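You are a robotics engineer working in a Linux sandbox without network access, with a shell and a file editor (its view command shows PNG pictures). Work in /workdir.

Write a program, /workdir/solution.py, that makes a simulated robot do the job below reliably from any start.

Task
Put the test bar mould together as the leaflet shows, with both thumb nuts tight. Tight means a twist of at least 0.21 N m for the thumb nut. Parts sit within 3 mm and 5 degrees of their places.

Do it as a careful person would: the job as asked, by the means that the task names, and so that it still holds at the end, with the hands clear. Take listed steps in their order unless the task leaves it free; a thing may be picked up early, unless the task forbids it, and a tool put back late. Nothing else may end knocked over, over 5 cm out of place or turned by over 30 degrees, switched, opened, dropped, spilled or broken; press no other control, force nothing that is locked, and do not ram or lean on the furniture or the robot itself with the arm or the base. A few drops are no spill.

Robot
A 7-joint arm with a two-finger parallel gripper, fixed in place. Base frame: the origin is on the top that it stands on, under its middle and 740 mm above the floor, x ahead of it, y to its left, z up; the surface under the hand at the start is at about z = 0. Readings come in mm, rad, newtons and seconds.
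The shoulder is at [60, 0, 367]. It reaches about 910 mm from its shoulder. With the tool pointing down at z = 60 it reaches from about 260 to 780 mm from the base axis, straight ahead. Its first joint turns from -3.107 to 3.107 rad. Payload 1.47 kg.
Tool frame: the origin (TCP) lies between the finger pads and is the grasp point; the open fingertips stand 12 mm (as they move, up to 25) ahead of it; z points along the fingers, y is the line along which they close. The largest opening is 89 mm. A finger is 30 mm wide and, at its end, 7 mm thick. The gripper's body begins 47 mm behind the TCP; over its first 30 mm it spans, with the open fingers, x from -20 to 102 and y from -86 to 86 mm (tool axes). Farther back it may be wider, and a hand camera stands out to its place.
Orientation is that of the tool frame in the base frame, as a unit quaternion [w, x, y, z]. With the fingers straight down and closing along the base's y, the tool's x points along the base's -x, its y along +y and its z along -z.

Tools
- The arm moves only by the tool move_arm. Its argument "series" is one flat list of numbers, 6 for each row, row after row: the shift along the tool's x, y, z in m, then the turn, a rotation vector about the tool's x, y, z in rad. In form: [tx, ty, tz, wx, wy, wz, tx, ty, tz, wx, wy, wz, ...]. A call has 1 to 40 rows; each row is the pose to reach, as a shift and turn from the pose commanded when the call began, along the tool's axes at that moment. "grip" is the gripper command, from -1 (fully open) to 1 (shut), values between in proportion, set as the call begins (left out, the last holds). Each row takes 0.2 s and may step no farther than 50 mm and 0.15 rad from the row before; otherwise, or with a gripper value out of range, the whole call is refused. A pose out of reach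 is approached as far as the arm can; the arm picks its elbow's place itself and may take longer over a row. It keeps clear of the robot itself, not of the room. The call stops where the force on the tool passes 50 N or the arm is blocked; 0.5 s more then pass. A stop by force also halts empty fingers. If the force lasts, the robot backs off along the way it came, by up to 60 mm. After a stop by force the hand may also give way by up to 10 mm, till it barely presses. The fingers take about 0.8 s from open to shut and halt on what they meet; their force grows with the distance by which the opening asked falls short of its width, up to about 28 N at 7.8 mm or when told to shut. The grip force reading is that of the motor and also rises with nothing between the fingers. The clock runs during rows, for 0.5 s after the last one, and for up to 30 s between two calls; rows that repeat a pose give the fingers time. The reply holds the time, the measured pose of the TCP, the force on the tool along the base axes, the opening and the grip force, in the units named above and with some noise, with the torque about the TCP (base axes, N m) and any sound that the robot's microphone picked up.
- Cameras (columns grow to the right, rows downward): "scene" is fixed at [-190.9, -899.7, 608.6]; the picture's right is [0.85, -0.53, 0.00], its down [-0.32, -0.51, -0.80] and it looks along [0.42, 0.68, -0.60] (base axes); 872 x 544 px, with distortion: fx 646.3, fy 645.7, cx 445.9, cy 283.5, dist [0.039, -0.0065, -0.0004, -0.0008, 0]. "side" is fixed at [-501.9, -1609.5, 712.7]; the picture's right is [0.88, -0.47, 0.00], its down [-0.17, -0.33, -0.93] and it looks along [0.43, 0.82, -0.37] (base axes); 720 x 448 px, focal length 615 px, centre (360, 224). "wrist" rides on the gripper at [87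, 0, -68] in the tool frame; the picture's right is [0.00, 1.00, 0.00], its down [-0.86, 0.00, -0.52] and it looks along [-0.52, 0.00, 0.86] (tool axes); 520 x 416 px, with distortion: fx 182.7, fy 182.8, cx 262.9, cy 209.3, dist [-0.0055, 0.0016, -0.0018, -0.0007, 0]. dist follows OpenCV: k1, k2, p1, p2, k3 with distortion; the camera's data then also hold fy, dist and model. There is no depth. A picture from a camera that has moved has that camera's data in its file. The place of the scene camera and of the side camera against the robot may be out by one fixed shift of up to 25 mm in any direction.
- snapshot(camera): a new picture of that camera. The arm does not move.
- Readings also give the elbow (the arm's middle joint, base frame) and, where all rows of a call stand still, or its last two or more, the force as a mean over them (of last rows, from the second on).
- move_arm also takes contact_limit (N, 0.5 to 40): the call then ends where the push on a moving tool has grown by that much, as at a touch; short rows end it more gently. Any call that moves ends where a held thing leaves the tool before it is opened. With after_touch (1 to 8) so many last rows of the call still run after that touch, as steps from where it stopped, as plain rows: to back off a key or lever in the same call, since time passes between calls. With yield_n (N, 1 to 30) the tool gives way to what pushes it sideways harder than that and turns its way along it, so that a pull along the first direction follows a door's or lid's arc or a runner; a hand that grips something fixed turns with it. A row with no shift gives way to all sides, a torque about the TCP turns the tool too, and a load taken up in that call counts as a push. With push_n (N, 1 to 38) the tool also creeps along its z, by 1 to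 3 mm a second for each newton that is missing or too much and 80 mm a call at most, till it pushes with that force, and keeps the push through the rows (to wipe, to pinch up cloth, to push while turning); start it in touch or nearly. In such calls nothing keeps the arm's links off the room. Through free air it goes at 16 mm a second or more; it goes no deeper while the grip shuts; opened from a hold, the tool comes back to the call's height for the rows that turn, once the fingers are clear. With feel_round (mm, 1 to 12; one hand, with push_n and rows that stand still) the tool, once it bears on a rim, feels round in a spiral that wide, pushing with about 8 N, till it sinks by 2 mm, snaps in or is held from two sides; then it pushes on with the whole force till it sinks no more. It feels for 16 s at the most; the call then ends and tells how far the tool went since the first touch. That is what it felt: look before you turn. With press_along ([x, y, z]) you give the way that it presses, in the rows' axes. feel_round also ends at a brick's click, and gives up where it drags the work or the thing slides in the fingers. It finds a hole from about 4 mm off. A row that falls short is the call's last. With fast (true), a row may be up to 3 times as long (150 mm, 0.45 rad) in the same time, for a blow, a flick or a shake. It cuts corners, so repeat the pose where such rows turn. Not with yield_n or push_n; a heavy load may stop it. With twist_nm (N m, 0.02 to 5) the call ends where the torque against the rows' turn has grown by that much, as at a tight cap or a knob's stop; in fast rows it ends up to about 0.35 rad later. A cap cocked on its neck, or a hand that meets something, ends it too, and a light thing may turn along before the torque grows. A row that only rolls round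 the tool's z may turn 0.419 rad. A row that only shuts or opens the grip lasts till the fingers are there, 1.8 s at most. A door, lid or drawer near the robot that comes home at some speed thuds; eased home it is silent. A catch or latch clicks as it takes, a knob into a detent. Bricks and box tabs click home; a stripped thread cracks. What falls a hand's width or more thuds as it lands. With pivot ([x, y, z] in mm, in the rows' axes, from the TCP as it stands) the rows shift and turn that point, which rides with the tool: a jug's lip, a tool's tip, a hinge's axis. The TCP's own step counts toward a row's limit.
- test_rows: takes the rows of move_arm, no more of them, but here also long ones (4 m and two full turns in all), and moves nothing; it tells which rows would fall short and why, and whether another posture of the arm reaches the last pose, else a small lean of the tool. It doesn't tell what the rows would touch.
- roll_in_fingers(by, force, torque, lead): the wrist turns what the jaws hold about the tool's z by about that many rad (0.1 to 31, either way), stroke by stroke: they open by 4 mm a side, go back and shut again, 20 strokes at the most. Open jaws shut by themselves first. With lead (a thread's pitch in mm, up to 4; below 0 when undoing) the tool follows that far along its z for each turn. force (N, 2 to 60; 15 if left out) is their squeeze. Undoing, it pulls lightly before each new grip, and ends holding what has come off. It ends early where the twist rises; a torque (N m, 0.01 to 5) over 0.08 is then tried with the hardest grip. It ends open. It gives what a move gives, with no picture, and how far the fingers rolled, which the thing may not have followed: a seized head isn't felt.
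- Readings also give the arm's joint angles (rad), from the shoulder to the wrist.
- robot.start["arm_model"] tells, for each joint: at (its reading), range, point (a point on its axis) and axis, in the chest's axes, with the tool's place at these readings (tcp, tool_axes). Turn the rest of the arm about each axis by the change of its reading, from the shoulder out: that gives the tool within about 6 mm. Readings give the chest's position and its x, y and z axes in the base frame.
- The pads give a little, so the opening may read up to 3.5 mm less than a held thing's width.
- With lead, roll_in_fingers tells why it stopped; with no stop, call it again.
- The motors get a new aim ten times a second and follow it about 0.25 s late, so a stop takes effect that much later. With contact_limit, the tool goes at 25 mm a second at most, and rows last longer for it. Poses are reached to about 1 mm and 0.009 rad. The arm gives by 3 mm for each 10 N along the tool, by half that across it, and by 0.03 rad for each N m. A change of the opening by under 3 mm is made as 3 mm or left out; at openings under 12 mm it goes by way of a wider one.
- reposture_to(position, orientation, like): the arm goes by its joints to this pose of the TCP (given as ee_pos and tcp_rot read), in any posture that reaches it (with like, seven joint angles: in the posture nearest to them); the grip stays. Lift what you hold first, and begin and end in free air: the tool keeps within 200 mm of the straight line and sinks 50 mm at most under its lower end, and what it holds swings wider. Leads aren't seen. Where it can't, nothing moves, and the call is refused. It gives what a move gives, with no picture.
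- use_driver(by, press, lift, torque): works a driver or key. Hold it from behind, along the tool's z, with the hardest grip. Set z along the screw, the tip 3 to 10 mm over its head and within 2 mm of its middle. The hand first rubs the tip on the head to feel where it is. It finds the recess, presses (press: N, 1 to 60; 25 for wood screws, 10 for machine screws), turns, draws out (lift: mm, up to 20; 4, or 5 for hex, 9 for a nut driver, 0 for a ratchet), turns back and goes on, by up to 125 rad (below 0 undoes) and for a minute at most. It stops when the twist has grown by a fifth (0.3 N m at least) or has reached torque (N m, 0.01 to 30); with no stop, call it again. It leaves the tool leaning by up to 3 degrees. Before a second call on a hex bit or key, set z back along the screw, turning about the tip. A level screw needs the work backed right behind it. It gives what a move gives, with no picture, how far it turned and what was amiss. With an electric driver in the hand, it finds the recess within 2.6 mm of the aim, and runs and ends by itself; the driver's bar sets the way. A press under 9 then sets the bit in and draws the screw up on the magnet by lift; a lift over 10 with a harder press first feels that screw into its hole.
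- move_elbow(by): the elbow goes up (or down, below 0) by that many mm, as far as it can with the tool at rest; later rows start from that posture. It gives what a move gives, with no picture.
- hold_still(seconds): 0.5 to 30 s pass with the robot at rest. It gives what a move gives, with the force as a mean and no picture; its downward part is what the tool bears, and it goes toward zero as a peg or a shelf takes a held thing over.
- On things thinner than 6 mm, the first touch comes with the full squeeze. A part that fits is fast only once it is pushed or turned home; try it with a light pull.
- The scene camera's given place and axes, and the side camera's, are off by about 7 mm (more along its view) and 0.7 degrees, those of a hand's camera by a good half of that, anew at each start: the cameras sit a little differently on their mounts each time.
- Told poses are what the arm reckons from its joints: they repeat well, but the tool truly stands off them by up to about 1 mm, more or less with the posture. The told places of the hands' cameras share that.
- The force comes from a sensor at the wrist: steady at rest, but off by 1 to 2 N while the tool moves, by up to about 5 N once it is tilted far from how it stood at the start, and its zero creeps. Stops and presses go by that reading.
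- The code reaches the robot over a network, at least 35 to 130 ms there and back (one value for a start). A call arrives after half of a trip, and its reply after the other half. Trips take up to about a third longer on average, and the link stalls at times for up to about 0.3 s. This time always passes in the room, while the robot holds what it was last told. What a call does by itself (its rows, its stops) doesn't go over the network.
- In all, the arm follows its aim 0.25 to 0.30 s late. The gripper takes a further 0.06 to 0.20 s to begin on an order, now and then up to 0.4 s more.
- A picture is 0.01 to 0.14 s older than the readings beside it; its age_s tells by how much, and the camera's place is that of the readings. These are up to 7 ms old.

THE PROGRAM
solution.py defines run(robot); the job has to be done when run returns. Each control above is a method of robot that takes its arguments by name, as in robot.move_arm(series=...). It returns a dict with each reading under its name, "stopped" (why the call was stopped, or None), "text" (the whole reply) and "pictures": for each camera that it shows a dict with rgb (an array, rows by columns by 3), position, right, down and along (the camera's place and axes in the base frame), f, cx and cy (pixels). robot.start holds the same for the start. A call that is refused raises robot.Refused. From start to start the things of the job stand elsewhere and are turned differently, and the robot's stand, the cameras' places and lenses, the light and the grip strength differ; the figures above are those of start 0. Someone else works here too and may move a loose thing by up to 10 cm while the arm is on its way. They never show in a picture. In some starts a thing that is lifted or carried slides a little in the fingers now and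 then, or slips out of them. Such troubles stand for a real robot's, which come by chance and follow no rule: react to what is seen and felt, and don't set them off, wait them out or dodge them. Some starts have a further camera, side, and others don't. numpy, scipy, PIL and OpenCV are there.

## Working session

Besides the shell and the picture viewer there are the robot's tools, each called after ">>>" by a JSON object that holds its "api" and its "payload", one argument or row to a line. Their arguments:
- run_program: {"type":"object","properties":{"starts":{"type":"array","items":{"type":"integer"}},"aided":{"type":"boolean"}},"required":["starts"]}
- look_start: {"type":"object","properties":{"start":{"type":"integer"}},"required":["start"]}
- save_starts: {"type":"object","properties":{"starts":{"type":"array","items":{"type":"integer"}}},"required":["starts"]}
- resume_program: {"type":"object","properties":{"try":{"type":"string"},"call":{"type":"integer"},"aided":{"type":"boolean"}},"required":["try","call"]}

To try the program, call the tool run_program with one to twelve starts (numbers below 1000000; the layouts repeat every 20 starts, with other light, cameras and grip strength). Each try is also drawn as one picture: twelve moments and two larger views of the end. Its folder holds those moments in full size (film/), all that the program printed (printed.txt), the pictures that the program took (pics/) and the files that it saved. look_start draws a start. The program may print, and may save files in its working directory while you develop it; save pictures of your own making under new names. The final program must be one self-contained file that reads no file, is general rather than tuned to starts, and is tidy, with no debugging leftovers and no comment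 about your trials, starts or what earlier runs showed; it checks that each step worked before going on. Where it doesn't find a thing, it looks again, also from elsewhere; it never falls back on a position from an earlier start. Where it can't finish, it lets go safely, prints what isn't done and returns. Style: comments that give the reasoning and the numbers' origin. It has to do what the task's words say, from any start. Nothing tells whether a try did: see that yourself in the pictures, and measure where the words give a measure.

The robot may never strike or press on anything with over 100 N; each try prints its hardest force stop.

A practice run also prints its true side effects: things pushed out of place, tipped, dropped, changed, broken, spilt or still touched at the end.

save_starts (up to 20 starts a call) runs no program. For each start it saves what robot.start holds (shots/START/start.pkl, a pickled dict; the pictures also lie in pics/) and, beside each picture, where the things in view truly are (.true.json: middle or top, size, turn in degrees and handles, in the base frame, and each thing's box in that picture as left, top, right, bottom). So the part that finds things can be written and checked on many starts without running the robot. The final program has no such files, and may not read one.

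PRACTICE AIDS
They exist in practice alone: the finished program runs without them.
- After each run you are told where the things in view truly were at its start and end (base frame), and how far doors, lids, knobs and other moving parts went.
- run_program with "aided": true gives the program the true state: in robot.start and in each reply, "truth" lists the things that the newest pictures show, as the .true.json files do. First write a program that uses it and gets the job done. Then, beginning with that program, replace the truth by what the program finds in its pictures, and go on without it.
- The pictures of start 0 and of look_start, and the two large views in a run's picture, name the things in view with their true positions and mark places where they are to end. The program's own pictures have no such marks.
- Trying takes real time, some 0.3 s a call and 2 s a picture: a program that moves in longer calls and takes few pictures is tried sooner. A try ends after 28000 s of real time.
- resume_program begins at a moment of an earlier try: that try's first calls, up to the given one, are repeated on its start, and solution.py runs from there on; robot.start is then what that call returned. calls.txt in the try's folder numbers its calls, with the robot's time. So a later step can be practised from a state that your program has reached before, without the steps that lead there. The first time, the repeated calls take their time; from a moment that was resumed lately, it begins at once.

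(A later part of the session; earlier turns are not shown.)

```bash
cd /workdir && cat src/a_geom.py src/b_robot.py
```

```text
"""Put the test bar mould together in the leaflet's order: end bars, dividers,
stop blocks, clamp straps, thumb nuts.

Every part is found in the hand camera's pictures by fitting its known edges.
Before a part goes in, it and the mould are measured in one picture, so the
errors of arm and camera cancel; it is then lowered under a force limit.
Lengths are in mm, angles in rad, poses are 4 x 4 matrices in the base frame.
"""
import collections
import contextlib
import copy
import functools
import heapq
import itertools
import math

import cv2
import numpy as np
from scipy.sparse import csr_matrix
from scipy.sparse.csgraph import dijkstra
from scipy.spatial import cKDTree
from scipy.spatial.distance import cdist
from scipy.spatial.transform import Rotation

PI = math.pi


class Setback(Exception):
    """A step did not work; it can be tried again after a new look."""


# ------------------------------------------------------------------ geometry

def pose(x=0.0, y=0.0, z=0.0, yaw=0.0):
    c, s = math.cos(yaw), math.sin(yaw)
    return np.array([[c, -s, 0, x], [s, c, 0, y], [0, 0, 1, z], [0, 0, 0, 1.0]])


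def twist(six):
    """The pose of a shift (first three) and a rotation vector (last three)."""
    out = np.eye(4)
    out[:3, :3] = Rotation.from_rotvec(six[3:]).as_matrix()
    out[:3, 3] = six[:3]
    return out


def tilted(pitch, roll=0.0):
    """A turn about x, then one about y, which takes the +x end down."""
    return twist([0, 0, 0, 0, pitch, 0]) @ twist([0, 0, 0, roll, 0, 0])


def untwist(frame):
    return np.r_[frame[:3, 3], Rotation.from_matrix(frame[:3, :3]).as_rotvec()]


def inverse(frame):
    return np.linalg.inv(frame)


def carry(frame, points):
    return np.asarray(points, float) @ frame[:3, :3].T + frame[:3, 3]


def shifted(frame, x=0.0, y=0.0, z=0.0):
    return pose(x, y, z) @ frame


def heading(frame):
    return math.atan2(frame[1, 0], frame[0, 0])


def levelled(frame):
    return pose(*frame[:3, 3], heading(frame))


def distance(a, b):
    return float(np.linalg.norm(a[:3, 3] - b[:3, 3]))


def angle_between(a, b):
    return float(np.linalg.norm(untwist(inverse(a) @ b)[3:]))


def blend(a, b, share):
    return a @ twist(untwist(inverse(a) @ b) * share)


def steps_through(poses, length, turn):
    """The poses after the first, with more between them, at most a length and a turn apart."""
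    out = []
    for a, b in zip(poses, poses[1:]):
        count = max(1, math.ceil(max(distance(a, b) / length, angle_between(a, b) / turn)))
        out += [blend(a, b, k / count) for k in range(1, count + 1)]
    return out


def pointing_down(x, y, z, yaw, pitch=0.0):
    """Tool pose with the camera towards yaw; pitch above 0 raises the camera
    and swings the fingertips to its side."""
    return pose(x, y, z, yaw) @ np.diag([1.0, -1, -1, 1]) @ tilted(pitch)


def boxes(*spans):
    """Boxes (x0, x1, y0, y1, z0, z1) as matrices that map the cube [-1, 1]^3
    onto them, so that `frame @ boxes` moves them."""
    spans = np.array(spans, float).reshape(-1, 3, 2)
    out = np.tile(np.eye(4), (len(spans), 1, 1))
    out[:, range(3), range(3)] = np.abs(spans[..., 1] - spans[..., 0]) / 2
    out[:, :3, 3] = spans.mean(2)
    return out


def joined(*groups):
    return np.concatenate([boxes(), *groups])


def clearance(first, second, enough=30.0):
    """The least gap between two sets of boxes, by separating axes."""
    offset = first[:, None, :3, 3] - second[None, :, :3, 3]
    size_a, size_b = (np.linalg.norm(g[:, :3, :3], axis=(1, 2)) for g in (first, second))
    i, j = np.nonzero(np.linalg.norm(offset, axis=2) < size_a[:, None] + size_b + enough)
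    if not len(i):
        return enough
    a, b = first[i, :3, :3].transpose(0, 2, 1), second[j, :3, :3].transpose(0, 2, 1)
    axes = np.concatenate([a, b, np.cross(a[:, :, None], b[:, None]).reshape(-1, 9, 3) + 1e-9], 1)
    axes /= np.linalg.norm(axes, axis=2, keepdims=True)
    reach = np.abs(axes @ np.concatenate([a, b], 1).transpose(0, 2, 1)).sum(2)
    gaps = np.abs(axes @ offset[i, j][..., None])[..., 0] - reach
    return min(enough, float(gaps.max(1).min()))


def hidden(eye, points, solids, spare=1.5):
    """Which points lie behind a box; the last `spare` mm of a sight line are
    left out, so that a box does not hide its own visible edges."""
    if not len(solids) or not len(points):
        return np.zeros(len(points), bool)
    if len(points) > 2000:  # in pieces, to spare memory
        return np.concatenate([hidden(eye, points[k:k + 2000], solids, spare) for k in range(0, len(points), 2000)])
    to_cube = np.linalg.inv(solids)
    sight = points - eye
    start = (to_cube[:, :3, :3] @ eye + to_cube[:, :3, 3])[..., None]
    way = to_cube[:, :3, :3] @ sight.T + 1e-12
    low, high = (-0.995 - start) / way, (0.995 - start) / way
    enter, leave = np.minimum(low, high).max(1), np.maximum(low, high).min(1)
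    return ((enter < leave) & (leave > 0) & (enter < 1 - spare / np.linalg.norm(sight, axis=1))).any(0)


def lowest(solids):
    return float((solids[:, 2, 3] - np.abs(solids[:, 2, :3]).sum(1)).min())


def highest(solids):
    return float((solids[:, 2, 3] + np.abs(solids[:, 2, :3]).sum(1)).max(initial=0))


def grown(solids, margin):
    out = solids.copy()
    out[:, :3, :3] *= 1 + margin / np.linalg.norm(solids[:, :3, :3], axis=1, keepdims=True)
    return out


def at_height(tool, carried, height):
    """The tool pose moved up or down till the lowest thing it carries is at a height."""
    return shifted(tool, z=height - lowest(tool @ carried))


def show(a): return '(%.1f,%.1f,%.1f|%.1f)' % (*a[:3, 3], math.degrees(heading(a)))  #dev
def six(a): return '[%.2f %.2f %.2f|%.3f %.3f %.3f]' % tuple(untwist(a))  #dev

# ----------------------------------------------------------------- the robot

SHOULDER = np.array([60.0, 0.0, 367.0])
# Link lengths as robot.start["arm_model"] gives them: shoulder to elbow, elbow
# to wrist, wrist to TCP, each in the frame of the joint before it.
UPPER_ARM = np.array([52.5, 0.0, 293.0])
FOREARM = np.array([-77.5, 0.0, 342.5])
WRIST_TO_TCP = np.array([-76.0, 0.0, 247.0])
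# The stand's slab overhangs the table, and a post rises from its back corner.
SLAB = boxes((-140, 139, -131, 218, 68, 100))
POST_AT = np.array([-105.0, 185.0])
FOREARM_BOX = boxes((-130, -25, -55, 55, 0, 392))
FULL_OPENING = 89.0
# The opening may read this much less than a held thing's width.
PAD_GIVE = 3.5
# The gripper's outline in the tool frame, as test_rows reckons with it.
BODY = boxes((-24, 24, -52, 52, -72, -47), (-38, 38, -53, 53, -160, -72),
             (-56, -38, -18, 18, -128, -72), (-48, 48, -48, 48, -295, -160))
CAMERA = boxes((68, 109, -16, 16, -105, -60), (38, 90, -8, 8, -130, -85))


def tip_ahead(opening):
    """How far the fingertips stand ahead of the TCP: they swing on 55 mm links,
    from 12 mm when fully open to 25 mm."""
    return math.sqrt(55 ** 2 - (opening / 2 - 9) ** 2) - 30.0


def finger_boxes(opening):
    half, tip, spans = opening / 2, tip_ahead(opening), []
    for side in (-1, 1):
        spans += [(-15, 15, side * half, side * (half + 8), tip - 7, tip),
                  (-15, 15, side * half, side * (half + 13), -10, tip - 7),
                  (-15, 15, side * half, side * (half + 21), -20, -10),
                  (-17, 17, side * half * 0.8, side * (40 + 0.27 * opening), -30, -20),
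                  (-17, 17, side * half * 0.6, side * (55 + 0.38 * opening), -100, -30)]
    return boxes(*spans)


def hand_boxes(*openings):
    return joined(BODY, CAMERA, *map(finger_boxes, openings))


def stand_boxes(tool):
    """The slab, and the arm's round column as a box that faces the tool."""
    towards = math.atan2(tool[1, 3], tool[0, 3] - SHOULDER[0])
    return joined(SLAB, pose(*SHOULDER[:2], 0, towards) @ boxes((-60, 66, -52, 52, 100, 440)))


def about(axis, angles):
    """Rotation matrices about y (axis 1) or z (axis 2) for an array of angles."""
    angles = np.asarray(angles, float)
    i, j = (axis + 1) % 3, (axis + 2) % 3
    out = np.zeros(angles.shape + (3, 3))
    out[..., axis, axis] = 1
    out[..., i, i] = out[..., j, j] = np.cos(angles)
    out[..., j, i] = np.sin(angles)
    out[..., i, j] = -np.sin(angles)
    return out


def forward(q):
    """Poses of the tool and of the forearm (at the elbow) for rows of joint angles."""
    upper = about(2, q[:, 0]) @ about(1, q[:, 1]) @ about(2, q[:, 2])
    fore = upper @ about(1, q[:, 3])
    wrist = fore @ about(2, q[:, 4]) @ about(1, q[:, 5])
    tool, forearm = np.tile(np.eye(4), (2, len(q), 1, 1))
    forearm[:, :3, :3], forearm[:, :3, 3] = fore, SHOULDER + upper @ UPPER_ARM
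    tool[:, :3, :3] = wrist @ about(2, q[:, 6] + PI)
    tool[:, :3, 3] = forearm[:, :3, 3] + fore @ FOREARM + wrist @ WRIST_TO_TCP
    return tool, forearm


def postures(tool, limits):
    """All postures that reach a tool pose, and a cost for each. The last joint
    is the free one: given its angle, the other six follow in closed form."""
    q7 = np.arange(limits[6, 0], limits[6, 1], 0.02)
    wrist = tool[:3, :3] @ about(2, -q7 - PI)
    span = tool[:3, 3] - wrist @ WRIST_TO_TCP - SHOULDER
    upper_len, fore_len = np.linalg.norm(UPPER_ARM), np.linalg.norm(FOREARM)
    bend = ((span ** 2).sum(1) - upper_len ** 2 - fore_len ** 2) / (2 * upper_len * fore_len)
    q4 = np.arccos(np.clip(bend, -1, 1)) + math.acos(UPPER_ARM @ FOREARM / (upper_len * fore_len))
    in_fore = about(1, -q4) @ UPPER_ARM + FOREARM
    in_wrist = np.einsum('nij,ni->nj', wrist, span)
    sine = -in_wrist[:, 1] / in_fore[:, 0]
    real = (np.abs(bend) < 1) & (np.abs(sine) < 1)
    found = []
    for q5 in (np.arcsin(np.clip(sine, -1, 1)), PI - np.arcsin(np.clip(sine, -1, 1))):
        q6 = (np.arctan2(in_fore[:, 0] * np.cos(q5), in_fore[:, 2])
              - np.arctan2(in_wrist[:, 0], in_wrist[:, 2]))
        upper = wrist @ about(1, -q6) @ about(2, -q5) @ about(1, -q4)
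        for sign in (1, -1):
            found.append(np.c_[np.arctan2(sign * upper[:, 1, 2], sign * upper[:, 0, 2]),
                               sign * np.arccos(np.clip(upper[:, 2, 2], -1, 1)),
                               np.arctan2(sign * upper[:, 2, 1], -sign * upper[:, 2, 0]),
                               q4, q5, q6, q7][real])
    q = (np.concatenate(found) + PI) % (2 * PI) - PI
    room = np.minimum(q - limits[:, 0], limits[:, 1] - q)
    q, room = q[room.min(1) > 0.045], room[room.min(1) > 0.045]
    elbow = forward(q)[1][:, :3, 3]
    bulge = SHOULDER + 75 * np.c_[-np.sin(q[:, 0]), np.cos(q[:, 0]), np.zeros(len(q))]
    housing = carry(tool, [(0, 0, z) for z in (-130, -210, -290)])
    to_housing = np.linalg.norm(bulge[:, None] - housing, axis=2).min(1)
    # Wanted: room in every joint, little twist, the shoulder's bulge away from the
    # wrist, and the elbow high, clear of the post and not swung back (a wall may be near).
    cost = (np.maximum(0, 1 - room / [0.3, 0.3, 0.3, 0.15, 0.3, 0.3, 0.35]) ** 2 @ [3, 3, 3, 10, 3, 3, 3]
            + 0.5 * q[:, 2] ** 2 + 0.08 * q[:, 4] ** 2 + (np.maximum(0, 180 - to_housing) / 22) ** 2
            + (np.maximum(0, 430 - elbow[:, 2]) / 70) ** 2
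            + (np.maximum(0, 190 - np.linalg.norm(elbow[:, :2] - POST_AT, axis=1)) / 40) ** 2
            + 3 * np.maximum(0, -q[:, 1] - 0.5) ** 2 + 4 * np.maximum(0, 0.45 - q[:, 3]) + 1.5 * (q[:, 5] < 0))
    usable = cost < cost.min(initial=math.inf) + 15
    return q[usable], cost[usable]


def postures_along(tools, limits):
    """The postures for the first of some tool poses, each with the highest cost that
    it meets in going straight on through the others. On a straight line the robot
    moves its joints as little as it can, so each step leads to the nearest posture."""
    first, cost = postures(tools[0], limits)
    q = first
    for tool in steps_through(tools, 28, 0.4):
        further, strain = postures(tool, limits)
        if not len(further) or not len(first):
            return first[:0], cost[:0]
        leaps = cdist(q, further)
        nearest = leaps.argmin(1)
        # A leap means a singular posture or a joint at its end.
        q, cost = further[nearest], np.maximum(cost, strain[nearest] + (np.maximum(0, leaps.min(1) - 0.45) / 0.18) ** 2)
    return first, cost


def sweep(start, end):
    return np.linspace(start, end, int(np.abs(end - start).max() / 0.08) + 3)


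def thinned(q, cost, spacing, most):
    """The cheapest of some postures that lie a spacing apart, and their costs."""
    chosen, left = [], cost.copy()
    while len(chosen) < most and (left < math.inf).any():
        chosen.append(left.argmin())
        left[np.abs(q - q[chosen[-1]]).max(1) < spacing] = math.inf
    return q[chosen], cost[chosen]


class Trip:
    """Finds a way through free air, as joint sweeps from posture to posture. Close to
    its column the arm is folded tight and can't turn the wrist over, so the way may
    have to lead out and back. In case a load slips, it is kept level, low and over the table."""

    # What a radian of each joint counts for in a way's length.
    WEIGHTS = np.array([1.2, 1.2, 0.8, 1.0, 0.7, 0.8, 0.4])

    def __init__(self, arm, obstacles):
        self.arm, self.obstacles, self.carried, self.loaded = arm, obstacles, arm.carried(), len(arm.load) > 0
        self.refused, self.random = np.zeros((0, 7)), np.random.default_rng(0)

    def gap(self, tool):
        return clearance(tool @ self.carried, joined(self.obstacles, stand_boxes(tool)), 12)

    def overhang(self, tool):
        """How far the tool is outside the area that is known to be table."""
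        return -cv2.pointPolygonTest(self.arm.table, tool[:2, 3].tolist(), True) if self.loaded else 0

    def clear(self, tools):
        """Whether a path of tool poses keeps 8 mm off everything, or as far as at its
        ends. From an end that seems to be inside something, it has 40 mm to get out."""
        needs = np.full(len(tools), 8.0)
        for end in tools[[0, -1]]:
            gap, away = self.gap(end), np.linalg.norm(tools[:, :3, 3] - end[:3, 3], axis=1)
            needs = np.minimum(needs, gap - 1 + max(0, -gap) * away / 40)
        return all(self.gap(tool) > need for tool, need in zip(tools[1:-1], needs[1:-1]))

    def passable(self, start, end):
        path = sweep(start, end)
        tools, forearms = forward(path)
        lean, height = np.arccos(np.clip(-tools[:, 2, 2], -1, 1)), tools[:, 2, 3]
        overhang = np.maximum(0, [self.overhang(tool) for tool in tools])
        limits = (0.2, 40, 20) if self.loaded else (0.7, 200, 1)
        return (all(values.max() < values[[0, -1]].max() + limit for values, limit in zip((lean, height, overhang), limits))
                and cdist(path[1:], self.refused, "chebyshev").min(initial=1) > 0.15
                and clearance(forearms @ FOREARM_BOX, self.obstacles, 1) > 0 and self.clear(tools))

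    def stations(self, goal, count, spread):
        """Postures scattered round the way to a goal, and their costs."""
        ends = [self.arm.aim, goal]
        tilts = [inverse(levelled(end)) @ end for end in ends]
        polar = np.array([(math.hypot(x, y), math.atan2(y, x), lowest(end @ self.carried))
                          for end in ends for x, y in [end[:2, 3] - SHOULDER[:2]]])
        for share, yaw, noise in zip(*self.random.random((2, count)), self.random.normal(0, spread, (count, 3))):
            radius, bearing, height = (1 - share) * polar[0] + share * polar[1]
            place = pose(*SHOULDER[:2], 0, bearing) @ pose(radius + noise[0] + spread / 2, noise[1], 0, 2 * PI * yaw)
            lift = abs(noise[2]) / (4 if self.loaded else 1)
            tool = at_height(place @ blend(*tilts, share), self.carried, height + lift)
            if self.overhang(tool) < 20 and self.gap(tool) > 10:
                q, cost = thinned(*postures(tool, self.arm.limits), 0.6, 8)
                yield from zip(q, cost + self.loaded * lift / 15)

    def shortest(self, q, cost, ends):
        """The best path from the first of some postures to one of the next `ends`, or
        None. A sweep between neighbours is checked only when a path needs it."""
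        near = cKDTree(q * self.WEIGHTS).query(q * self.WEIGHTS, min(22, len(q)))[1]
        pairs = np.vstack([np.c_[np.repeat(near[:, 0], near.shape[1]), near.ravel()], [(0, k + 1) for k in range(ends)]])
        first, second = np.unique(np.sort(pairs), axis=0).T
        lengths = 0.1 + np.linalg.norm((q[first] - q[second]) * self.WEIGHTS, axis=1) * (1 + 0.1 * (cost[first] + cost[second]))
        graph, passed = csr_matrix((lengths, (first, second)), (len(q), len(q))), set()
        for _ in range(200):
            totals, before = dijkstra(graph, directed=False, indices=0, return_predecessors=True)
            path = [1 + np.argmin((totals + 2 * cost)[1:ends + 1])]
            if totals[path[0]] == math.inf:
                break
            while path[0]:
                path.insert(0, before[path[0]])
            for edge in (tuple(sorted(pair)) for pair in zip(path, path[1:])):
                if edge not in passed and not self.passable(*q[list(edge)]):
                    graph[edge] = math.inf
                    break
                passed.add(edge)
            else:
                return list(q[path])
        return None

    def plan(self, line):
        """The postures to go through to the start of a line of poses, or None. The
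        search begins with direct sweeps to the best postures, and widens."""
        ends, strain = self.arm.choices(line)
        strain[cdist(ends, self.refused, "chebyshev").min(1, initial=1) < 0.2] = math.inf
        ends, strain = thinned(ends, strain, 0.35, 16)
        stations = []
        for count, spread, leeway in ((0, 0, 0.7), (80, 35, 1.5), (160, 70, 3), (320, 120, 6)) if len(ends) else ():
            stations += self.stations(line[0], count, spread)
            good = [pair for pair in zip(ends, strain) if pair[1] < strain[0] + leeway]
            path = self.shortest(*map(np.array, zip((self.arm.joints, 0.0), *good, *stations)), len(good))
            if path:
                # Corners are cut where a longer sweep is clear too.
                kept = [0]
                while kept[-1] < len(path) - 1:
                    kept.append(next(k for k in range(len(path) - 1, 0, -1)
                                     if k == kept[-1] + 1 or self.passable(path[kept[-1]], path[k])))
                if count: print('trip', count, len(path), len(kept), '%.1f' % (strain[np.abs(ends - path[-1]).sum(1).argmin()] - strain[0]))  #dev
                return [path[k] for k in kept[1:]]
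        return None


class Arm:
    """Moves in the base frame. `aim` is the pose last commanded, `tool` the one read,
    `load` the boxes of what is held, in the tool frame, and `width` its width.
    `shunned` lists postures from which the arm could not go on. `table` is the
    outline of what is known to be table."""

    def __init__(self, robot):
        self.robot = robot
        self.limits = np.array(robot.start["arm_model"]["range"], float)
        self.load, self.width, self.shunned, self.table = boxes(), 0.0, [], None
        self.read(robot.start)
        self.aim = self.tool

    def read(self, reply):
        self.tool = np.eye(4)
        self.tool[:3, :3] = Rotation.from_quat(np.roll(reply["tcp_rot"], -1)).as_matrix()
        self.tool[:3, 3] = reply["ee_pos"]
        self.joints = np.array(reply["joint angles"], float)
        self.force = np.array(reply["force"], float)
        self.torque = np.array(reply["torque"], float)
        self.opening = reply["finger_gap"]
        self.stopped = reply["stopped"]
        self.text = reply["text"]  #dev
        if self.has_lost_load():
            self.aim = self.tool
            raise Setback("the part has left the fingers")

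    def has_lost_load(self):
        return self.opening < self.width - PAD_GIVE

    def carried(self):
        return joined(hand_boxes(self.opening), self.load)

    def series(self, rows):
        units = [1e-3, 1e-3, 1e-3, 1, 1, 1]
        return [float(v) for row in rows for v in untwist(inverse(self.aim) @ row) * units]

    def move(self, *goals, step=30.0, turn=0.13, opening=None, **options):
        """Straight lines through the goals, a step or a turn every 0.2 s; True if
        nothing stopped the call."""
        rows = steps_through([self.aim, *goals], step, turn)
        if opening is not None:
            options["grip"] = float(np.clip(1 - 2 * opening / FULL_OPENING, -1, 1))
        # A call's rows are turns from its start, which have to keep under half a turn.
        most = min(36, int(3.1 / turn))
        while rows:
            now, rows = rows[:most], rows[most:]
            self.read(self.robot.move_arm(series=self.series(now), **options))
            if self.stopped:
                self.aim = self.aim_after_stop(now[-1])
                return False
            self.aim = now[-1]
            # A row that falls short ends the call without a stop.
            if distance(self.aim, self.tool) > 6 or angle_between(self.aim, self.tool) > 0.05:
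                print('SHORT', self.joints.round(2), self.text[self.text.find('elbow') + 27:][:150])  #dev
                self.aim = self.tool
                self.shunned.append(self.joints)
                raise Setback("the arm fell short of a pose")
        return True

    def aim_after_stop(self, goal):
        way = goal[:3, 3] - self.aim[:3, 3]
        if "row's line" not in self.stopped or np.linalg.norm(way) < 0.01:
            return self.tool
        return blend(self.aim, goal, way @ (self.tool[:3, 3] - self.aim[:3, 3]) / (way @ way))

    def grip(self, opening):
        self.move(self.aim, opening=opening)

    def feel(self, radius, push):
        """Press straight down and feel round for a hole."""
        self.read(self.robot.move_arm(series=[0.0] * 18, push_n=push, feel_round=radius,
                                      press_along=(-self.aim[2, :3]).tolist()))
        self.aim = self.tool

    def strain(self, *tools):
        """The cost of the best posture for going straight through some poses;
        infinite if one is out of reach."""
        return postures_along(tools, self.limits)[1].min(initial=math.inf)

    def verdict(self, *goals):
        return self.robot.test_rows(series=self.series(goals))["text"]

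    def can_move(self, *goals):
        """The robot's own word on whether it gets there in straight lines."""
        return "every row is in reach" in self.verdict(*goals)

    def allows(self, tool):
        """Its word on whether some posture holds this pose clear of itself."""
        verdict = self.verdict(tool)
        return "every row is in reach" in verdict or "another posture" in verdict

    def choices(self, line):
        """The postures to begin a line of poses with, and their costs."""
        q, cost = postures_along(line, self.limits)
        for joints in self.shunned:
            cost[np.abs(q - joints)[:, :6].max(1) < 0.6] += 6
        return q, cost

    def travel(self, obstacles, goal, *onward):
        """Go through free air, and arrive in a posture from which the arm can go
        straight on through the onward poses."""
        line, trip = [goal, *onward], Trip(self, obstacles)
        q, cost = self.choices(line)
        # A short way is gone straight, if the present posture is about as good as any.
        if (len(q) and distance(self.aim, goal) < 60 and angle_between(self.aim, goal) < 0.2
                and cost[np.linalg.norm(q - self.joints, axis=1).argmin()] < cost.min() + 2 and self.slide(trip, line)):
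            return
        for _ in range(8):
            path = trip.plan(line)
            if path is None:
                break
            if all(self.follow(trip, posture) for posture in path):
                if not onward or self.can_move(*onward):
                    return
                print('SHUN', self.joints.round(1), self.verdict(*onward)[30:130])  #dev
                self.shunned.append(self.joints)
                trip.refused = np.vstack([trip.refused, path[-1]])
            elif distance(self.aim, goal) < 120 and self.slide(trip, line):
                return
        print('joints', self.joints.round(2))  #dev
        raise Setback("no clear way to %s" % goal[:3, 3].round())

    def slide(self, trip, line):
        """Go straight to the start of a line, if that is clear and the robot says that it can go on."""
        tools = np.array([blend(self.aim, line[0], share) for share in np.linspace(0, 1, 9)])
        return trip.clear(tools) and self.can_move(*line) and self.move(line[0], step=15)

    def follow(self, trip, posture):
        """Sweep to a posture in pieces, so that the robot keeps to the way that was
        checked; False if it refuses one. With a load, it takes no piece that tips
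        the tool by over 0.35 rad. A piece lasts about a second, so loaded ones are
        kept to 55 mm: a part that falls at that pace doesn't tumble far."""
        path = np.linspace(self.joints, posture, 200)
        tools = forward(path)[0]
        tipping, length = (np.linalg.norm(np.diff(row, axis=0), axis=1) for row in (tools[:, 2, :3], tools[:, :3, 3]))
        pace = np.abs((path[1] - path[0]) * Trip.WEIGHTS).max() / (0.6 if trip.loaded else 1.5)
        progress = np.cumsum(np.maximum(np.maximum(tipping / 0.3, pace), trip.loaded * length / 55))
        count = math.ceil(progress[-1])
        for k in [*np.searchsorted(progress, progress[-1] * np.arange(1, count) / count) + 1, -1]:
            try:
                self.go(tools[k], path[k])
            except self.robot.Refused:
                trip.refused = np.vstack([trip.refused, path[k]])
                return False
        return True

    def go(self, goal, posture):
        turn = np.roll(Rotation.from_matrix(goal[:3, :3]).as_quat(), 1)
        self.read(self.robot.reposture_to(position=goal[:3, 3].tolist(), orientation=turn.tolist(),
                                          like=posture.tolist()))
        self.aim = self.tool if self.stopped else goal
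        if self.stopped:
            raise Setback("stopped on the way: %s" % self.stopped)
```

```bash
cd /workdir && cat src/c_parts.py src/d_see.py
```

```text
# ----------------------------------------------------------------- the parts
# Sizes were measured in the hand camera's pictures. A part's frame has its
# origin in the middle of its underside and x along its length.

PLATE_TOP = 18.0
BAR_HEIGHT = 22.0
STUD_X = 77.0
DOWEL_Y = 62.0
SLOT_PITCH = 26.0
SHORT_PINS = ((40.0, -39.0), (15.0, -13.0), (-10.0, 13.0))
STUD_TOP, DOWEL_TOP, SHORT_PIN_TOP = 65.0, 53.0, 32.0
STRAP_TOP = 50.0
# A nut slips over its stud till it is this far above the strap; there its M6 thread begins.
THREAD_LENGTH, THREAD_PITCH = 6.0, 1.0
HOLDER_FLOOR = 11.5


def line(start, end, depth=0.0, spacing=4.0):
    """Edge samples, as rows of place, direction and the depth of the side face below."""
    start, way = np.array(start, float), np.subtract(end, start, dtype=float)
    length = np.linalg.norm(way)
    count = max(2, round(length / spacing))
    margin = min(2.0, length * 0.36) / length
    shares = np.linspace(margin, 1 - margin, count)[:, None]
    return np.c_[start + shares * way, np.tile(way / length, (count, 1)), np.full(count, depth)]


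def ring(x, y, z, radius, count=14, depth=0.0):
    a = np.arange(count) * 2 * PI / count
    return np.c_[x + radius * np.cos(a), y + radius * np.sin(a), np.full(count, z),
                 -np.sin(a), np.cos(a), np.zeros(count), np.full(count, depth)]


def outline(corners, z, depth, spacing=4.0):
    """The edges of a top face, counter-clockwise, so that outside is to their right."""
    return np.vstack([line((*a, z), (*b, z), depth, spacing)
                      for a, b in zip(corners, corners[1:] + corners[:1])])


def oblong(x, y):
    return [(-x, -y), (x, -y), (x, y), (-x, y)]


def uprights(x, y, low, high, spacing=4.0):
    return np.vstack([line((*c, low), (*c, high), 0, spacing) for c in oblong(x, y)])


def three_holes(z, radius):
    return np.vstack([ring(x, 0, z, radius) for x in (-DOWEL_Y, 0, DOWEL_Y)])


def moved(edges, frame):
    return np.c_[carry(frame, edges[:, :3]), edges[:, 3:6] @ frame[:3, :3].T, edges[:, 6]]


class Shape:
    """A kind of thing. edges: what to see (the first group is searched for).
    solids: boxes to avoid. period: the turn after which it is the same again.
    colour: ranges for tint(). width, opening: the fingers on it and round it.
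    depths, offsets: where they may take it, below its top and off its middle."""

    def __init__(self, name, edges, solids, period, colour=None, width=0.0, opening=0.0, depths=(), offsets=()):
        self.name, self.edges, self.solids, self.period = name, np.vstack(edges), solids, period
        self.sketch = edges[0][::1 + len(edges[0]) // 80]
        self.radius = np.hypot(*self.sketch[:, :2].T).max()
        self.colour, self.width, self.opening, self.depths = colour, width, opening, depths
        self.offsets = [0] + [sign * offset for offset in offsets for sign in (1, -1)]
        self.length, self.height = 2 * solids[0, 0, 0], highest(solids[:1])
        self.kind, self.size = self, (max(self.length, width), width, self.height)

    def alike(self, places):
        """Some (cost, pose) places, each also with the turns that leave the shape the same."""
        return [(cost, at @ pose(yaw=k * self.period)) for cost, at in places for k in range(round(2 * PI / self.period))]


class Tipped(Shape):
    """A part that has fallen over. Held across its y, a quarter turn that takes its
    +x end down leaves it in the stance `onto`, whose frame in its own is `turn`.
    With `crosswise`, the fingers have to change sides there."""

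    def __init__(self, name, onto, period, depths, offsets=(), crosswise=False, marks=(), edges=None, solids=None):
        length, (width, height) = onto.size[2], onto.size[:2][::1 if crosswise else -1]
        x, y = length / 2, width / 2
        if edges is None:
            edges = [outline(oblong(x, y), height, height, 3 if max(x, y) < 20 else 4), *marks]
            if height > 15:
                edges += [outline(oblong(x, y), 0, 0), uprights(x, y, 0, height)]
            solids = boxes((-x, x, -y, y, 0, height))
        super().__init__(name, edges, solids, period, onto.colour, width, width + 11, depths, offsets)
        self.kind, self.onto, self.size = onto.kind, onto, (length, width, height)
        self.turn = pose(x, 0, height / 2) @ tilted(-PI / 2) @ pose(yaw=crosswise * PI / 2)


def assembled(parts):
    """The plate as one shape with the (shape, seat) parts that are in place. Only
    bars and straps sit snugly enough for their edges to tell where it is."""
    mould = copy.copy(PLATE)
    for shape, seat in parts:
        mould.solids = joined(mould.solids, seat @ shape.solids)
        if shape in (BAR, STRAP):
            mould.edges = np.vstack([mould.edges, moved(shape.edges, seat)])
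    return mould


def slotted_outline():
    corners = [(-74.8, -17), (74.8, -17), (74.8, 16.3)]
    for x in np.arange(2, -3, -1) * SLOT_PITCH:
        corners += [(x + 4.2, 16.3), (x + 4.2, 11), (x - 4.2, 11), (x - 4.2, 16.3)]
    return corners + [(-74.8, 16.3)]


def pin_boxes(places, top):
    return boxes(*[(x - 3, x + 3, y - 3, y + 3, PLATE_TOP, top) for x, y in places])


STUDS = [(x, 0) for x in (-STUD_X, STUD_X)]
DOWELS = list(itertools.product((-STUD_X, STUD_X), (-DOWEL_Y, DOWEL_Y)))
# Against the beige table, steel and the cream dividers are a little blue.
GREY, CREAM = ((-0.14, 0.03), (0.04, 0.25)), ((-0.14, 0.05), (0.0, 0.2))
BLUE, RED, BRASS = ((-2, -0.2), (0.3, 2)), ((0.45, 3), (-0.4, 0.3)), ((-0.08, 0.3), (-1.2, -0.2))
PLATE = Shape("base plate", [outline(oblong(105, 80), PLATE_TOP, PLATE_TOP)],
              joined(boxes((-105, 105, -80, 80, 0, PLATE_TOP)), pin_boxes(STUDS, STUD_TOP),
                     pin_boxes(DOWELS, DOWEL_TOP), pin_boxes(SHORT_PINS, SHORT_PIN_TOP)), PI, GREY)
BAR = Shape("end bar", [outline(slotted_outline(), BAR_HEIGHT, BAR_HEIGHT), three_holes(BAR_HEIGHT, 3.5)],
            boxes((-74.8, 74.8, -17, 16.3, 0, BAR_HEIGHT)), 2 * PI, GREY, 34, 46, (18, 12), (8, 16, 26, 40))
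STRAP = Shape("clamp strap", [outline(oblong(74.8, 17), 10, 10), three_holes(10, 3.7)],
              boxes((-74.8, 74.8, -17, 17, 0, 10)), PI, BLUE, 34, 46, (8.3,), (8, 16, 26, 40, 55))
DIVIDER = Shape("divider", [outline(oblong(65, 2.9), 22, 22), uprights(65, 2.9, 5, 22, 6),
                            line((-65, -2, 0), (-65, 2, 0)), line((65, -2, 0), (65, 2, 0))],
                boxes((-65, 65, -2.9, 2.9, 0, 22)), PI, CREAM, 6, 15, (12, 7), (7, 21, 32, 45, 56))
BLOCK = Shape("stop block", [outline(oblong(9, 9), 38, 38, 3), outline(oblong(9, 9), 0, 0, 3), uprights(9, 9, 0, 38)],
              boxes((-9, 9, -9, 9, 0, 38)), PI / 2, RED, 18, 30, (13.5, 9, 28), (4, 7))
NUT = Shape("thumb nut", [ring(0, 0, 18, 13.5, 28, 12), ring(0, 0, 18, 3.2)],
            boxes((-12, 12, -12, 12, 0, 18)), PI / 6, BRASS, 27, 40, (12, 16))
HOLDER = Shape("divider holder", [outline(oblong(50, 85), 19, 19)],
               boxes((-50, 50, -85, 85, 0, HOLDER_FLOOR), (-50, -40, -85, 85, 0, 19), (40, 50, -85, 85, 0, 19)), PI)
# The leaflet is a 420 x 306 mm card that leans back at 60 degrees on a 193 mm
# foot; its origin is in the middle of its lower edge, y away from the reader.
LEAFLET_FACE = tilted(0, PI / 3)
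LEAFLET_CORNERS = carry(LEAFLET_FACE, [(-210, 0, 0), (210, 0, 0), (210, 306, 0), (-210, 306, 0)])
LEAFLET = Shape("leaflet", [np.vstack([line(a, b, 0, 20 if a[2] == b[2] else 35) for a, b in
                                       zip(LEAFLET_CORNERS, np.roll(LEAFLET_CORNERS, 1, 0))])],
                joined(LEAFLET_FACE @ boxes((-210, 210, 0, 306, -3, 0)), boxes((-180, 180, 95, 195, 0, 150))),
                2 * PI)


def on_its_side(shape):
    """The hand can't roll a long part about its length, so that takes two turns,
    by way of standing it on end."""
    on_end = Tipped(shape.name + " on end", shape, PI, [shape.length / 2 + more for more in (15, -5, -25)])
    return Tipped(shape.name + " on its side", on_end, PI, [min(shape.width, 20) - less for less in (1, 2, 3)],
                  (10, 20, 32, 45), crosswise=True)


def across(x, z, edges):
    """Level edges, stood up across a lying part's axis."""
    return moved(edges, pose(x, 0, z) @ tilted(PI / 2))


# A block's lower end shows by its hole, and by a seam 16 mm from it.
LYING_BLOCK = Tipped("lying stop block", BLOCK, 2 * PI, (16.5, 12, 8), (4, 8),
                     marks=[across(19, 9, ring(0, 0, 0, 3.3)), across(3, 9, outline(oblong(9, 9), 0, 0, 2))])
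UPTURNED_BLOCK = Tipped("upturned stop block", LYING_BLOCK, PI / 2, (34, 26, 14), marks=[ring(0, 0, 38, 3.3)])
# A nut is a head, 27 by 12 mm, on a collar, 14 by 6 mm.
LYING_NUT = Tipped("thumb nut on its rim", NUT, 2 * PI, (23, 20), (3,),
                   edges=[np.vstack([across(x, 13.5, ring(0, 0, 0, r, round(2 * r))) for x, r in rings])
                          for rings in ([(-9, 13.5), (3, 13.5), (9, 7)], [(-9, 3.2), (9, 3.2)])],
                   solids=boxes((-9, 3, -11, 11, 2.5, 24.5), (-9, 3, -3, 3, 0, 27), (3, 9, -6, 6, 7.5, 19.5)))
UPTURNED_NUT = Tipped("upturned thumb nut", LYING_NUT, PI / 6, (11, 9),
                      edges=[ring(0, 0, 12, 13.5, 28, 12), ring(0, 0, 18, 7, 14, 6), ring(0, 0, 18, 3.2)],
                      solids=boxes((-12, 12, -12, 12, 0, 12), (-6, 6, -6, 6, 12, 18)))
# The ways in which each kind can come to lie after a fall.
STANCES = {**{shape: [shape, on_its_side(shape)] for shape in (BAR, DIVIDER, STRAP)},
           BLOCK: [BLOCK, LYING_BLOCK, UPTURNED_BLOCK], NUT: [NUT, LYING_NUT, UPTURNED_NUT]}


class Part:
    """A thing at a pose."""

    def __init__(self, shape, at):
        self.shape, self.at = shape, at

    @property
    def solids(self):
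        return self.at @ self.shape.solids


def solids_of(parts):
    return joined(*[part.solids for part in parts])


def seats():
    """The leaflet's steps: each shape with its seats in the plate's frame. The
    bars' slots (their +y side) face the middle."""
    ends = [(STUD_X, PI / 2), (-STUD_X, -PI / 2)]
    on_bars = PLATE_TOP + BAR_HEIGHT
    return [(BAR, [pose(x, 0, PLATE_TOP, yaw) for x, yaw in ends]),
            (DIVIDER, [pose(0, k * SLOT_PITCH, PLATE_TOP) for k in range(-2, 3)]),
            (BLOCK, [pose(x, y, PLATE_TOP) for x, y in SHORT_PINS]),
            (STRAP, [pose(x, 0, on_bars, yaw) for x, yaw in ends]),
            (NUT, [pose(x, 0, STRAP_TOP) for x, _ in ends])]


# -------------------------------------------------------------------- seeing

# Contrast is taken relative to the lightness, so that an edge counts the same in
# light and shade; this offset keeps the grain of dark areas down.
DARK = 20.0


class View:
    """A picture with its camera. `solids` are the boxes that block its sight."""

    def __init__(self, picture):
        self.rgb = np.asarray(picture["rgb"])
        left, _, right = np.linalg.svd(np.array([picture[k] for k in ("right", "down", "along")], float).T)
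        self.told = np.eye(4)
        self.told[:3, :3], self.told[:3, 3] = left @ right, picture["position"]
        self.eye, self.tool, self.to_arm = self.told, None, None
        self.focal = np.array([picture["f"], picture.get("fy", picture["f"])], float)
        self.centre = np.array([picture["cx"], picture["cy"]], float)
        self.lens = np.array(picture.get("dist", [0] * 5), float)
        # Channels: lightness, redness, blueness. Colour has half the grain of
        # lightness, and under glare it alone tells steel from the table.
        red, green, blue = cv2.split(cv2.GaussianBlur(self.rgb.astype(np.float32), (0, 0), 0.6))
        self.image = np.dstack([(red + green + blue) / 3, 2.2 * (red - green), 2.2 * (blue - green)])
        dx, dy = (cv2.Sobel(self.image, -1, *order, scale=1 / 8) / (self.image[..., :1] + DARK)
                  for order in ((1, 0), (0, 1)))
        self.tensor = np.dstack([(dx * dx).sum(2), (dx * dy).sum(2), (dy * dy).sum(2)])
        self.clear = np.ones(self.rgb.shape[:2], np.uint8)

    def mask_hand(self, tool, opening):
        self.tool = tool
        self.clear[:] = 1
        self.mask(tool @ joined(BODY, finger_boxes(opening)))

    def mask(self, solids):
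        """Leave out the pixels that boxes near the camera cover."""
        height, width = self.clear.shape
        grid = np.stack(np.meshgrid(np.arange(1, width, 3), np.arange(1, height, 3)), -1)
        sights = np.c_[((grid - self.centre) / self.focal).reshape(-1, 2), np.ones(grid[..., 0].size)]
        covered = hidden(self.eye[:3, 3], carry(self.eye, sights * 250), solids)
        clear = cv2.resize((~covered).reshape(grid.shape[:2]).astype(np.uint8), (width, height),
                           interpolation=cv2.INTER_NEAREST)
        self.clear &= cv2.erode(clear, np.ones((3, 3), np.uint8))

    def only(self, colour):
        """This view without the edges that have nothing like a colour beside them."""
        logs = np.log(cv2.GaussianBlur(self.rgb.astype(np.float32), (0, 0), 1) + 4)
        tints, (low, high) = logs[..., ::2] - logs[..., 1:2], np.transpose(colour)
        tints -= np.median(tints[self.clear > 0], 0)
        # Single pixels stray 0.1 farther than the medians that the ranges are for.
        like = ((tints > low - 0.1) & (tints < high + 0.1)).all(2)
        view = copy.copy(self)
        view.tensor = self.tensor * cv2.dilate(like.astype(np.uint8), np.ones((5, 5)))[..., None]
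        return view

    def pixels(self, points):
        """Where points show; far outside the picture if they are behind the lens."""
        local = carry(inverse(self.eye), points)
        flat = np.clip(local[..., :2] / np.maximum(local[..., 2:], 1e-3), -2.5, 2.5)
        x, y = flat[..., 0], flat[..., 1]
        k1, k2, p1, p2, k3 = self.lens
        r = np.minimum(x * x + y * y, 4)
        gain = 1 + r * (k1 + r * (k2 + r * k3))
        bent = np.stack([x * gain + 2 * p1 * x * y + p2 * (r + 2 * x * x),
                         y * gain + 2 * p2 * x * y + p1 * (r + 2 * y * y)], -1)
        return np.where(local[..., 2:] > 5, bent * self.focal + self.centre, -1e4)

    def sample(self, image, pixels):
        pixels = pixels.astype(np.float32)
        return cv2.remap(image, pixels[..., 0], pixels[..., 1], cv2.INTER_LINEAR)

    def edge_maps(self, grid, others):
        """For a level grid of points: which of them the view sees, and how clearly
        (0 to 1) an edge runs through each in each of the 12 directions."""
        pixels = self.pixels(grid)
        seen = self.sample(self.clear, pixels) > 0
        xx, xy, yy = self.sample(self.tensor, pixels).transpose(2, 0, 1)
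        per_y, per_x = np.gradient(pixels.astype(np.float32), axis=(0, 1))
        # Towards the horizon, many points crowd into one pixel and tell nothing.
        seen &= np.abs(per_x[..., 0] * per_y[..., 1] - per_x[..., 1] * per_y[..., 0]) > 0.1
        seen[seen] = ~hidden(self.eye[:3, 3], grid[seen], others)
        maps = []
        for direction in np.arange(12) * PI / 12:
            u, v = (math.cos(direction) * per_x + math.sin(direction) * per_y).transpose(2, 0, 1)
            along = np.abs(u * u * xx + 2 * u * v * xy + v * v * yy) / (u * u + v * v + 1e-9)
            strength = np.maximum(0, np.sqrt(np.abs(xx + yy - along)) - 1.5 * np.sqrt(along) - 0.008)
            maps.append(cv2.dilate(strength / (strength + 0.03), np.ones((2, 2))))
        return seen, np.array(maps, np.float32) * seen

    def edges(self, part, reach, others):
        """Look for the part's visible edges within `reach` pixels. Gives their
        places on the part, the pixels and normals found, and a weight for each
        (0 where no edge shows)."""
        rows = part.shape.edges
        points = carry(part.at, rows[:, :3])
        at = self.pixels(points)
        along = self.pixels(carry(part.at, rows[:, :3] + 0.5 * rows[:, 3:6])) - at
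        size = np.linalg.norm(along, axis=1, keepdims=True) + 1e-9
        normal = np.c_[-along[:, 1], along[:, 0]] / size
        steps = np.arange(-reach - 0.75, reach + 0.8, 0.25)
        window = at[:, None] + normal[:, None] * steps[:, None]
        # A side face seen as a sliver blurs its two edges into one: skip those.
        sliver = ((self.pixels(carry(part.at, rows[:, :3] - rows[:, 6:] * [0, 0, 1])) - at) * normal).sum(1)
        seen = (self.sample(self.clear, window).all(1) & (size[:, 0] > 0.05) & ~((sliver > 0.4) & (sliver < 2.5))
                & ~hidden(self.eye[:3, 3], points, joined(part.solids, others)))
        if not seen.any():
            return rows[:0, :3], at[:0], normal[:0], np.zeros(0)
        at, normal, window, sliver = at[seen], normal[seen], window[seen], sliver[seen]
        slope, contrast = self.slopes(window, (along / size)[seen])
        # Where a side face shows, its lower edge follows the upper one: the pair
        # tells the two apart.
        lower = self.slopes(window + (normal * sliver[:, None])[:, None], (along / size)[seen])[1]
        merit = contrast / (contrast + 0.06) + 0.7 * (sliver[:, None] > 0.4) * lower / (lower + 0.06)
        steps = steps[2:-2]
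        peak = (slope[:, 1:-1] >= slope[:, :-2]) & (slope[:, 1:-1] > slope[:, 2:])
        merit = (merit * np.minimum(1, contrast / 0.05) * np.exp(-(steps / reach) ** 2 / 2))[:, 1:-1] * peak
        index, best = np.arange(len(at)), merit.argmax(1)
        before, top, after = (slope[index, best + k] for k in range(3))
        offset = steps[best + 1] + 0.25 * np.clip((before - after) / (2 * (before - 2 * top + after) - 1e-9), -1, 1)
        # Grain gives contrasts up to about 0.03; real edges mostly exceed 0.08.
        weight = np.clip((contrast[index, best + 1] - 0.03) / 0.05, 0, 1) * peak[index, best]
        return rows[seen, :3], at + normal * offset[:, None], normal, weight

    def slopes(self, window, along):
        """The change of colour over one pixel along rows of quarter-pixel steps,
        plain and relative to the lightness."""
        profile = sum(self.sample(self.image, window + k * along[:, None]) for k in (-1, 0, 1)) / 3
        slope = np.linalg.norm(profile[:, 4:] - profile[:, :-4], axis=2)
        return slope, slope / (profile[:, 2:-2, 0] + DARK)


def match(part, views, others):
    """The share of the part's visible edge samples that show within a pixel of
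    where they should, and how many are visible."""
    hits = count = 0
    for view in views:
        places, found, normal, weight = view.edges(part, 1.5, others)
        miss = np.abs(((view.pixels(carry(part.at, places)) - found) * normal).sum(1))
        hits, count = hits + (weight * (miss < 1)).sum(), count + len(weight)
    return hits / max(count, 1), count


def tint(part, views, others):
    """How much redder and bluer than the table round it a part's top is."""
    top = carry(part.solids[0], ring(0, 0, 1, 0.6, 8)[:, :3])
    # A part over the table's level may lie on the mould, which hides the table near it.
    table = ring(*part.at[:2, 3], 0, part.shape.length / 2 + (45 if part.at[2, 3] < 14 else 110), 24)[:, :3]
    medians = []
    for points in (top, table):
        colours = []
        for view in views:
            pixels = view.pixels(points)[None]
            seen = (view.sample(view.clear, pixels)[0] > 0) & ~hidden(view.eye[:3, 3], points, others)
            colours.append(view.sample(view.rgb, pixels)[0, seen])
        logs = np.log(np.vstack(colours) + 4.0)
        medians.append(np.median(logs[:, ::2] - logs[:, 1:2], 0) if len(logs) else np.full(2, np.nan))
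    return medians[0] - medians[1]


def right_colour(part, views, others):
    return all(low < value < high for value, (low, high) in zip(tint(part, views, others), part.shape.colour))


def fit(parts, views, spread, others, reaches=(4, 2.5, 1.5, 1.5), mount=None):
    """Move the parts till their edges lie on those in the views (robust
    Gauss-Newton). `spread` is how far each may be off in its own six axes.
    With `mount`, the camera's seat on the hand is solved for as well and
    returned, and each view may be off as much as the arm's readings are."""
    spreads = [spread] * len(parts)
    if mount is not None:
        spreads += [(0.8, 0.8, 0.8, 0.006, 0.006, 0.006)] + [(0.4, 0.4, 0.4, 0.001, 0.001, 0.001)] * len(views)
    stiffness = np.maximum(np.concatenate(spreads), 1e-5) ** -2.0
    state = np.zeros((len(spreads), 6))
    origins = [part.at for part in parts]

    def apply():
        for part, origin, six in zip(parts, origins, state):
            part.at = origin @ twist(six)
        for view, six in zip(views, state[len(parts) + 1:]):
            view.eye = view.told @ mount @ twist(state[len(parts)] + six)

    apply()
    for reach in reaches:
        found = [(i, j, view.edges(part, reach, joined(others, solids_of(p for p in parts if p is not part))))
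                 for i, part in enumerate(parts) for j, view in enumerate(views)]
        for _ in range(3):
            normal_matrix, gradient = np.diag(stiffness), stiffness * state.ravel()
            for i, j, (places, pixels, normal, weight) in found:
                view, to_eye = views[j], inverse(views[j].eye) @ parts[i].at
                local = carry(to_eye, places)
                miss = ((view.pixels(carry(parts[i].at, places)) - pixels) * normal).sum(1)
                pull = np.c_[normal, -(normal * local[:, :2]).sum(1) / local[:, 2]] * view.focal[0] / local[:, 2:]
                slopes = np.zeros((len(miss), len(state), 6))
                slopes[:, i] = np.c_[pull @ to_eye[:3, :3], np.cross(places, pull @ to_eye[:3, :3])]
                if mount is not None:
                    slopes[:, len(parts)] = slopes[:, len(parts) + 1 + j] = -np.c_[pull, np.cross(local, pull)]
                slopes = slopes.reshape(len(miss), state.size)
                # Samples on one edge err together, so each counts as good to 0.6 px only.
                weight = weight / (1 + (miss / (0.3 * reach)) ** 2) / 0.6 ** 2
                normal_matrix = normal_matrix + slopes.T @ (slopes * weight[:, None])
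                gradient = gradient + slopes.T @ (weight * miss)
            state -= np.linalg.solve(normal_matrix, gradient).reshape(-1, 6)
            apply()
    return None if mount is None else mount @ twist(state[len(parts)])


def refit(part, views, spread, others, starts, good):
    """Fit a part from the first of some poses and, unless a `good` share of its
    edges then match, from the others too. Gives the share at the best pose."""
    tried = []
    for part.at in starts:
        fit([part], views, spread, others)
        share, count = match(part, views, others)
        # The first pose is the likeliest; another has to beat it by more than the
        # half-dozen samples that may match by chance.
        tried.append((share - (0.02 + 6 / (count + 1)) * bool(tried), share, part.at))
        if tried[0][1] > good:
            break
    _, share, part.at = max(tried, key=lambda entry: entry[0])
    return share


class EdgeField:
    """How clearly some views show an edge, in each direction, at the points of a
    grid: a square round a place and a margin round that, at some heights."""

    def __init__(self, views, centre, radius, margin, heights, others, cell):
        self.centre, self.heights, self.cell = centre, heights, cell
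        self.size, self.margin = 2 * round(radius / cell) + 1, math.ceil(margin / cell) + 1
        ticks = (np.arange(self.size + 2 * self.margin) - self.size // 2 - self.margin) * cell
        self.maps = np.zeros((13, len(heights), len(ticks), len(ticks)), np.float32)
        for level, z in enumerate(heights):
            grid = np.stack(np.meshgrid(centre[0] + ticks, centre[1] + ticks, z), -1)[:, :, 0]
            seen = strength = 0
            for view in views:
                sees, shows = view.edge_maps(grid, others)
                seen, strength = seen + sees, strength + shows
            # What no view sees counts as a faint edge.
            self.maps[:12, level] = (strength + 0.05) / (seen + 0.2)
        # The 13th map is for steep edges.
        self.maps[12] = self.maps[:12].max(0)

    def best(self, sketch, attitudes, most):
        """The best (score, pose) pairs for a sketch at some attitudes: it is slid over
        the maps, and lifted as far as they reach."""
        size = self.size
        best, best_lift, best_attitude = np.zeros((3, size, size), np.float32)
        for index, attitude in enumerate(attitudes):
            rows = moved(sketch, attitude)
            cells = np.round(rows[:, :2] / self.cell).astype(int) + self.margin
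            levels = np.abs(rows[:, 2:3] - self.heights).argmin(1)
            turns = np.round(np.arctan2(rows[:, 4], rows[:, 3]) * 12 / PI).astype(int) % 12
            lifts = len(self.heights) - levels.max()
            scores = np.zeros((lifts, size, size), np.float32)
            for (x, y), level, turn in zip(cells, levels, np.where(np.abs(rows[:, 5]) > 0.45, 12, turns)):
                scores += self.maps[turn, level:level + lifts, y:y + size, x:x + size]
            better = scores.max(0) > best
            chosen = scores[:, better]
            best[better], best_lift[better], best_attitude[better] = chosen.max(0), chosen.argmax(0), index
        peaks = np.argwhere(best == cv2.dilate(best, np.ones((7, 7))))
        return [(best[y, x], pose(*(self.centre + (np.array([x, y]) - size // 2) * self.cell), best_lift[y, x] * self.cell)
                 @ attitudes[int(best_attitude[y, x])]) for y, x in peaks[np.argsort(-best[tuple(peaks.T)])[:most]]]


def headings(shape, span, cell):
    """Turns up to a span, so close together that a shape's ends move by about a cell and a half."""
    return np.linspace(0, span, math.ceil(span * (shape.radius / cell + 2) / 1.6), endpoint=False)


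def seek(shape, views, centre, radius, others, cell=2.0, rest=0.0, most=8):
    """The likeliest poses of a shape that stands at a given height, within a square round `centre`."""
    field = EdgeField(views, centre, radius, shape.radius, np.unique(shape.sketch[:, 2].round(1)) + rest, others, cell)
    attitudes = [pose(z=rest, yaw=yaw) for yaw in headings(shape, shape.period, cell)]
    return [at for _, at in field.best(shape.sketch, attitudes, most)]


def seek_fallen(shape, field, leaning):
    """The likeliest poses of a shape that may lie on something and, if asked, lean
    on it. Small parts look much the same at many headings, so each sector has its say."""
    length, width, height = shape.size
    # The steps move the ends and the sides by 4 mm; nothing here holds an end up by over 55.
    pitches = np.arange(0, min(0.95, 55 / length), 8 / length)
    rolls = np.arange(0, 0.65, 9 / max(width, height))
    tilts = [(sign * pitch, side * roll) for pitch, roll in itertools.product(pitches, rolls)
             for sign in ((1, -1) if pitch and shape.period > PI else (1,)) for side in ((1, -1) if roll else (1,))]
    found, sketch = [], shape.sketch[::1 + len(shape.sketch) // 40]
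    for group, span in [(tilts[:1], shape.period)] + [(tilts[1:], 2 * PI)] * leaning:
        rested = [at_height(tilted(*tilt), shape.solids, 0) for tilt in group]
        sectors = np.array_split(headings(shape, span, field.cell), math.ceil(span / 0.8))
        guesses = [guess for yaws in sectors
                   for guess in field.best(sketch, [pose(yaw=yaw) @ at for yaw in yaws for at in rested], 3)]
        found += [at for _, at in sorted(guesses, key=lambda guess: -guess[0])[:10]]
    return found


def mount_by_fingers(views):
    """A first guess at how far the camera sits off its told place: the shift
    that lays the outline of the open, black fingers on that in the pictures."""
    half = FULL_OPENING / 2
    rims = [((-12, half, 11), (12, half, 11), (0, 0, 1)), ((-14, half, 8), (-14, half, -20), (-1, 0, 0)),
            ((15, half + 3, 11.5), (15, half + 7, 11.5), (0, 0, 1)), ((15, half + 8, 9), (15, half + 8, -4), (0, 1, 0))]
    rim = np.vstack([np.c_[np.linspace(a, b, 6), np.tile(out, (6, 1))] for a, b, out in rims])
    rim = np.vstack([rim, rim * [1, -1, 1, 1, -1, 1]])
    view = views[0]
    # The fingers are the only thing that is dark in every picture.
    lightness = np.log(np.max([v.image[..., 0] for v in views], 0) + DARK)
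    shift = np.zeros(3)
    for step in (2.2, 0.3):
        shifts = shift + step * np.array(list(itertools.product(range(-9, 10), repeat=3)))
        outside, inside = (view.sample(lightness, view.pixels(
            carry(view.tool, rim[:, :3] + side * (0.6 + step / 2) * rim[:, 3:])
            - (shifts @ view.told[:3, :3].T)[:, None])) for side in (1, -1))
        shift = shifts[(outside - inside).sum(1).argmax()]
    return pose(*shift)
```

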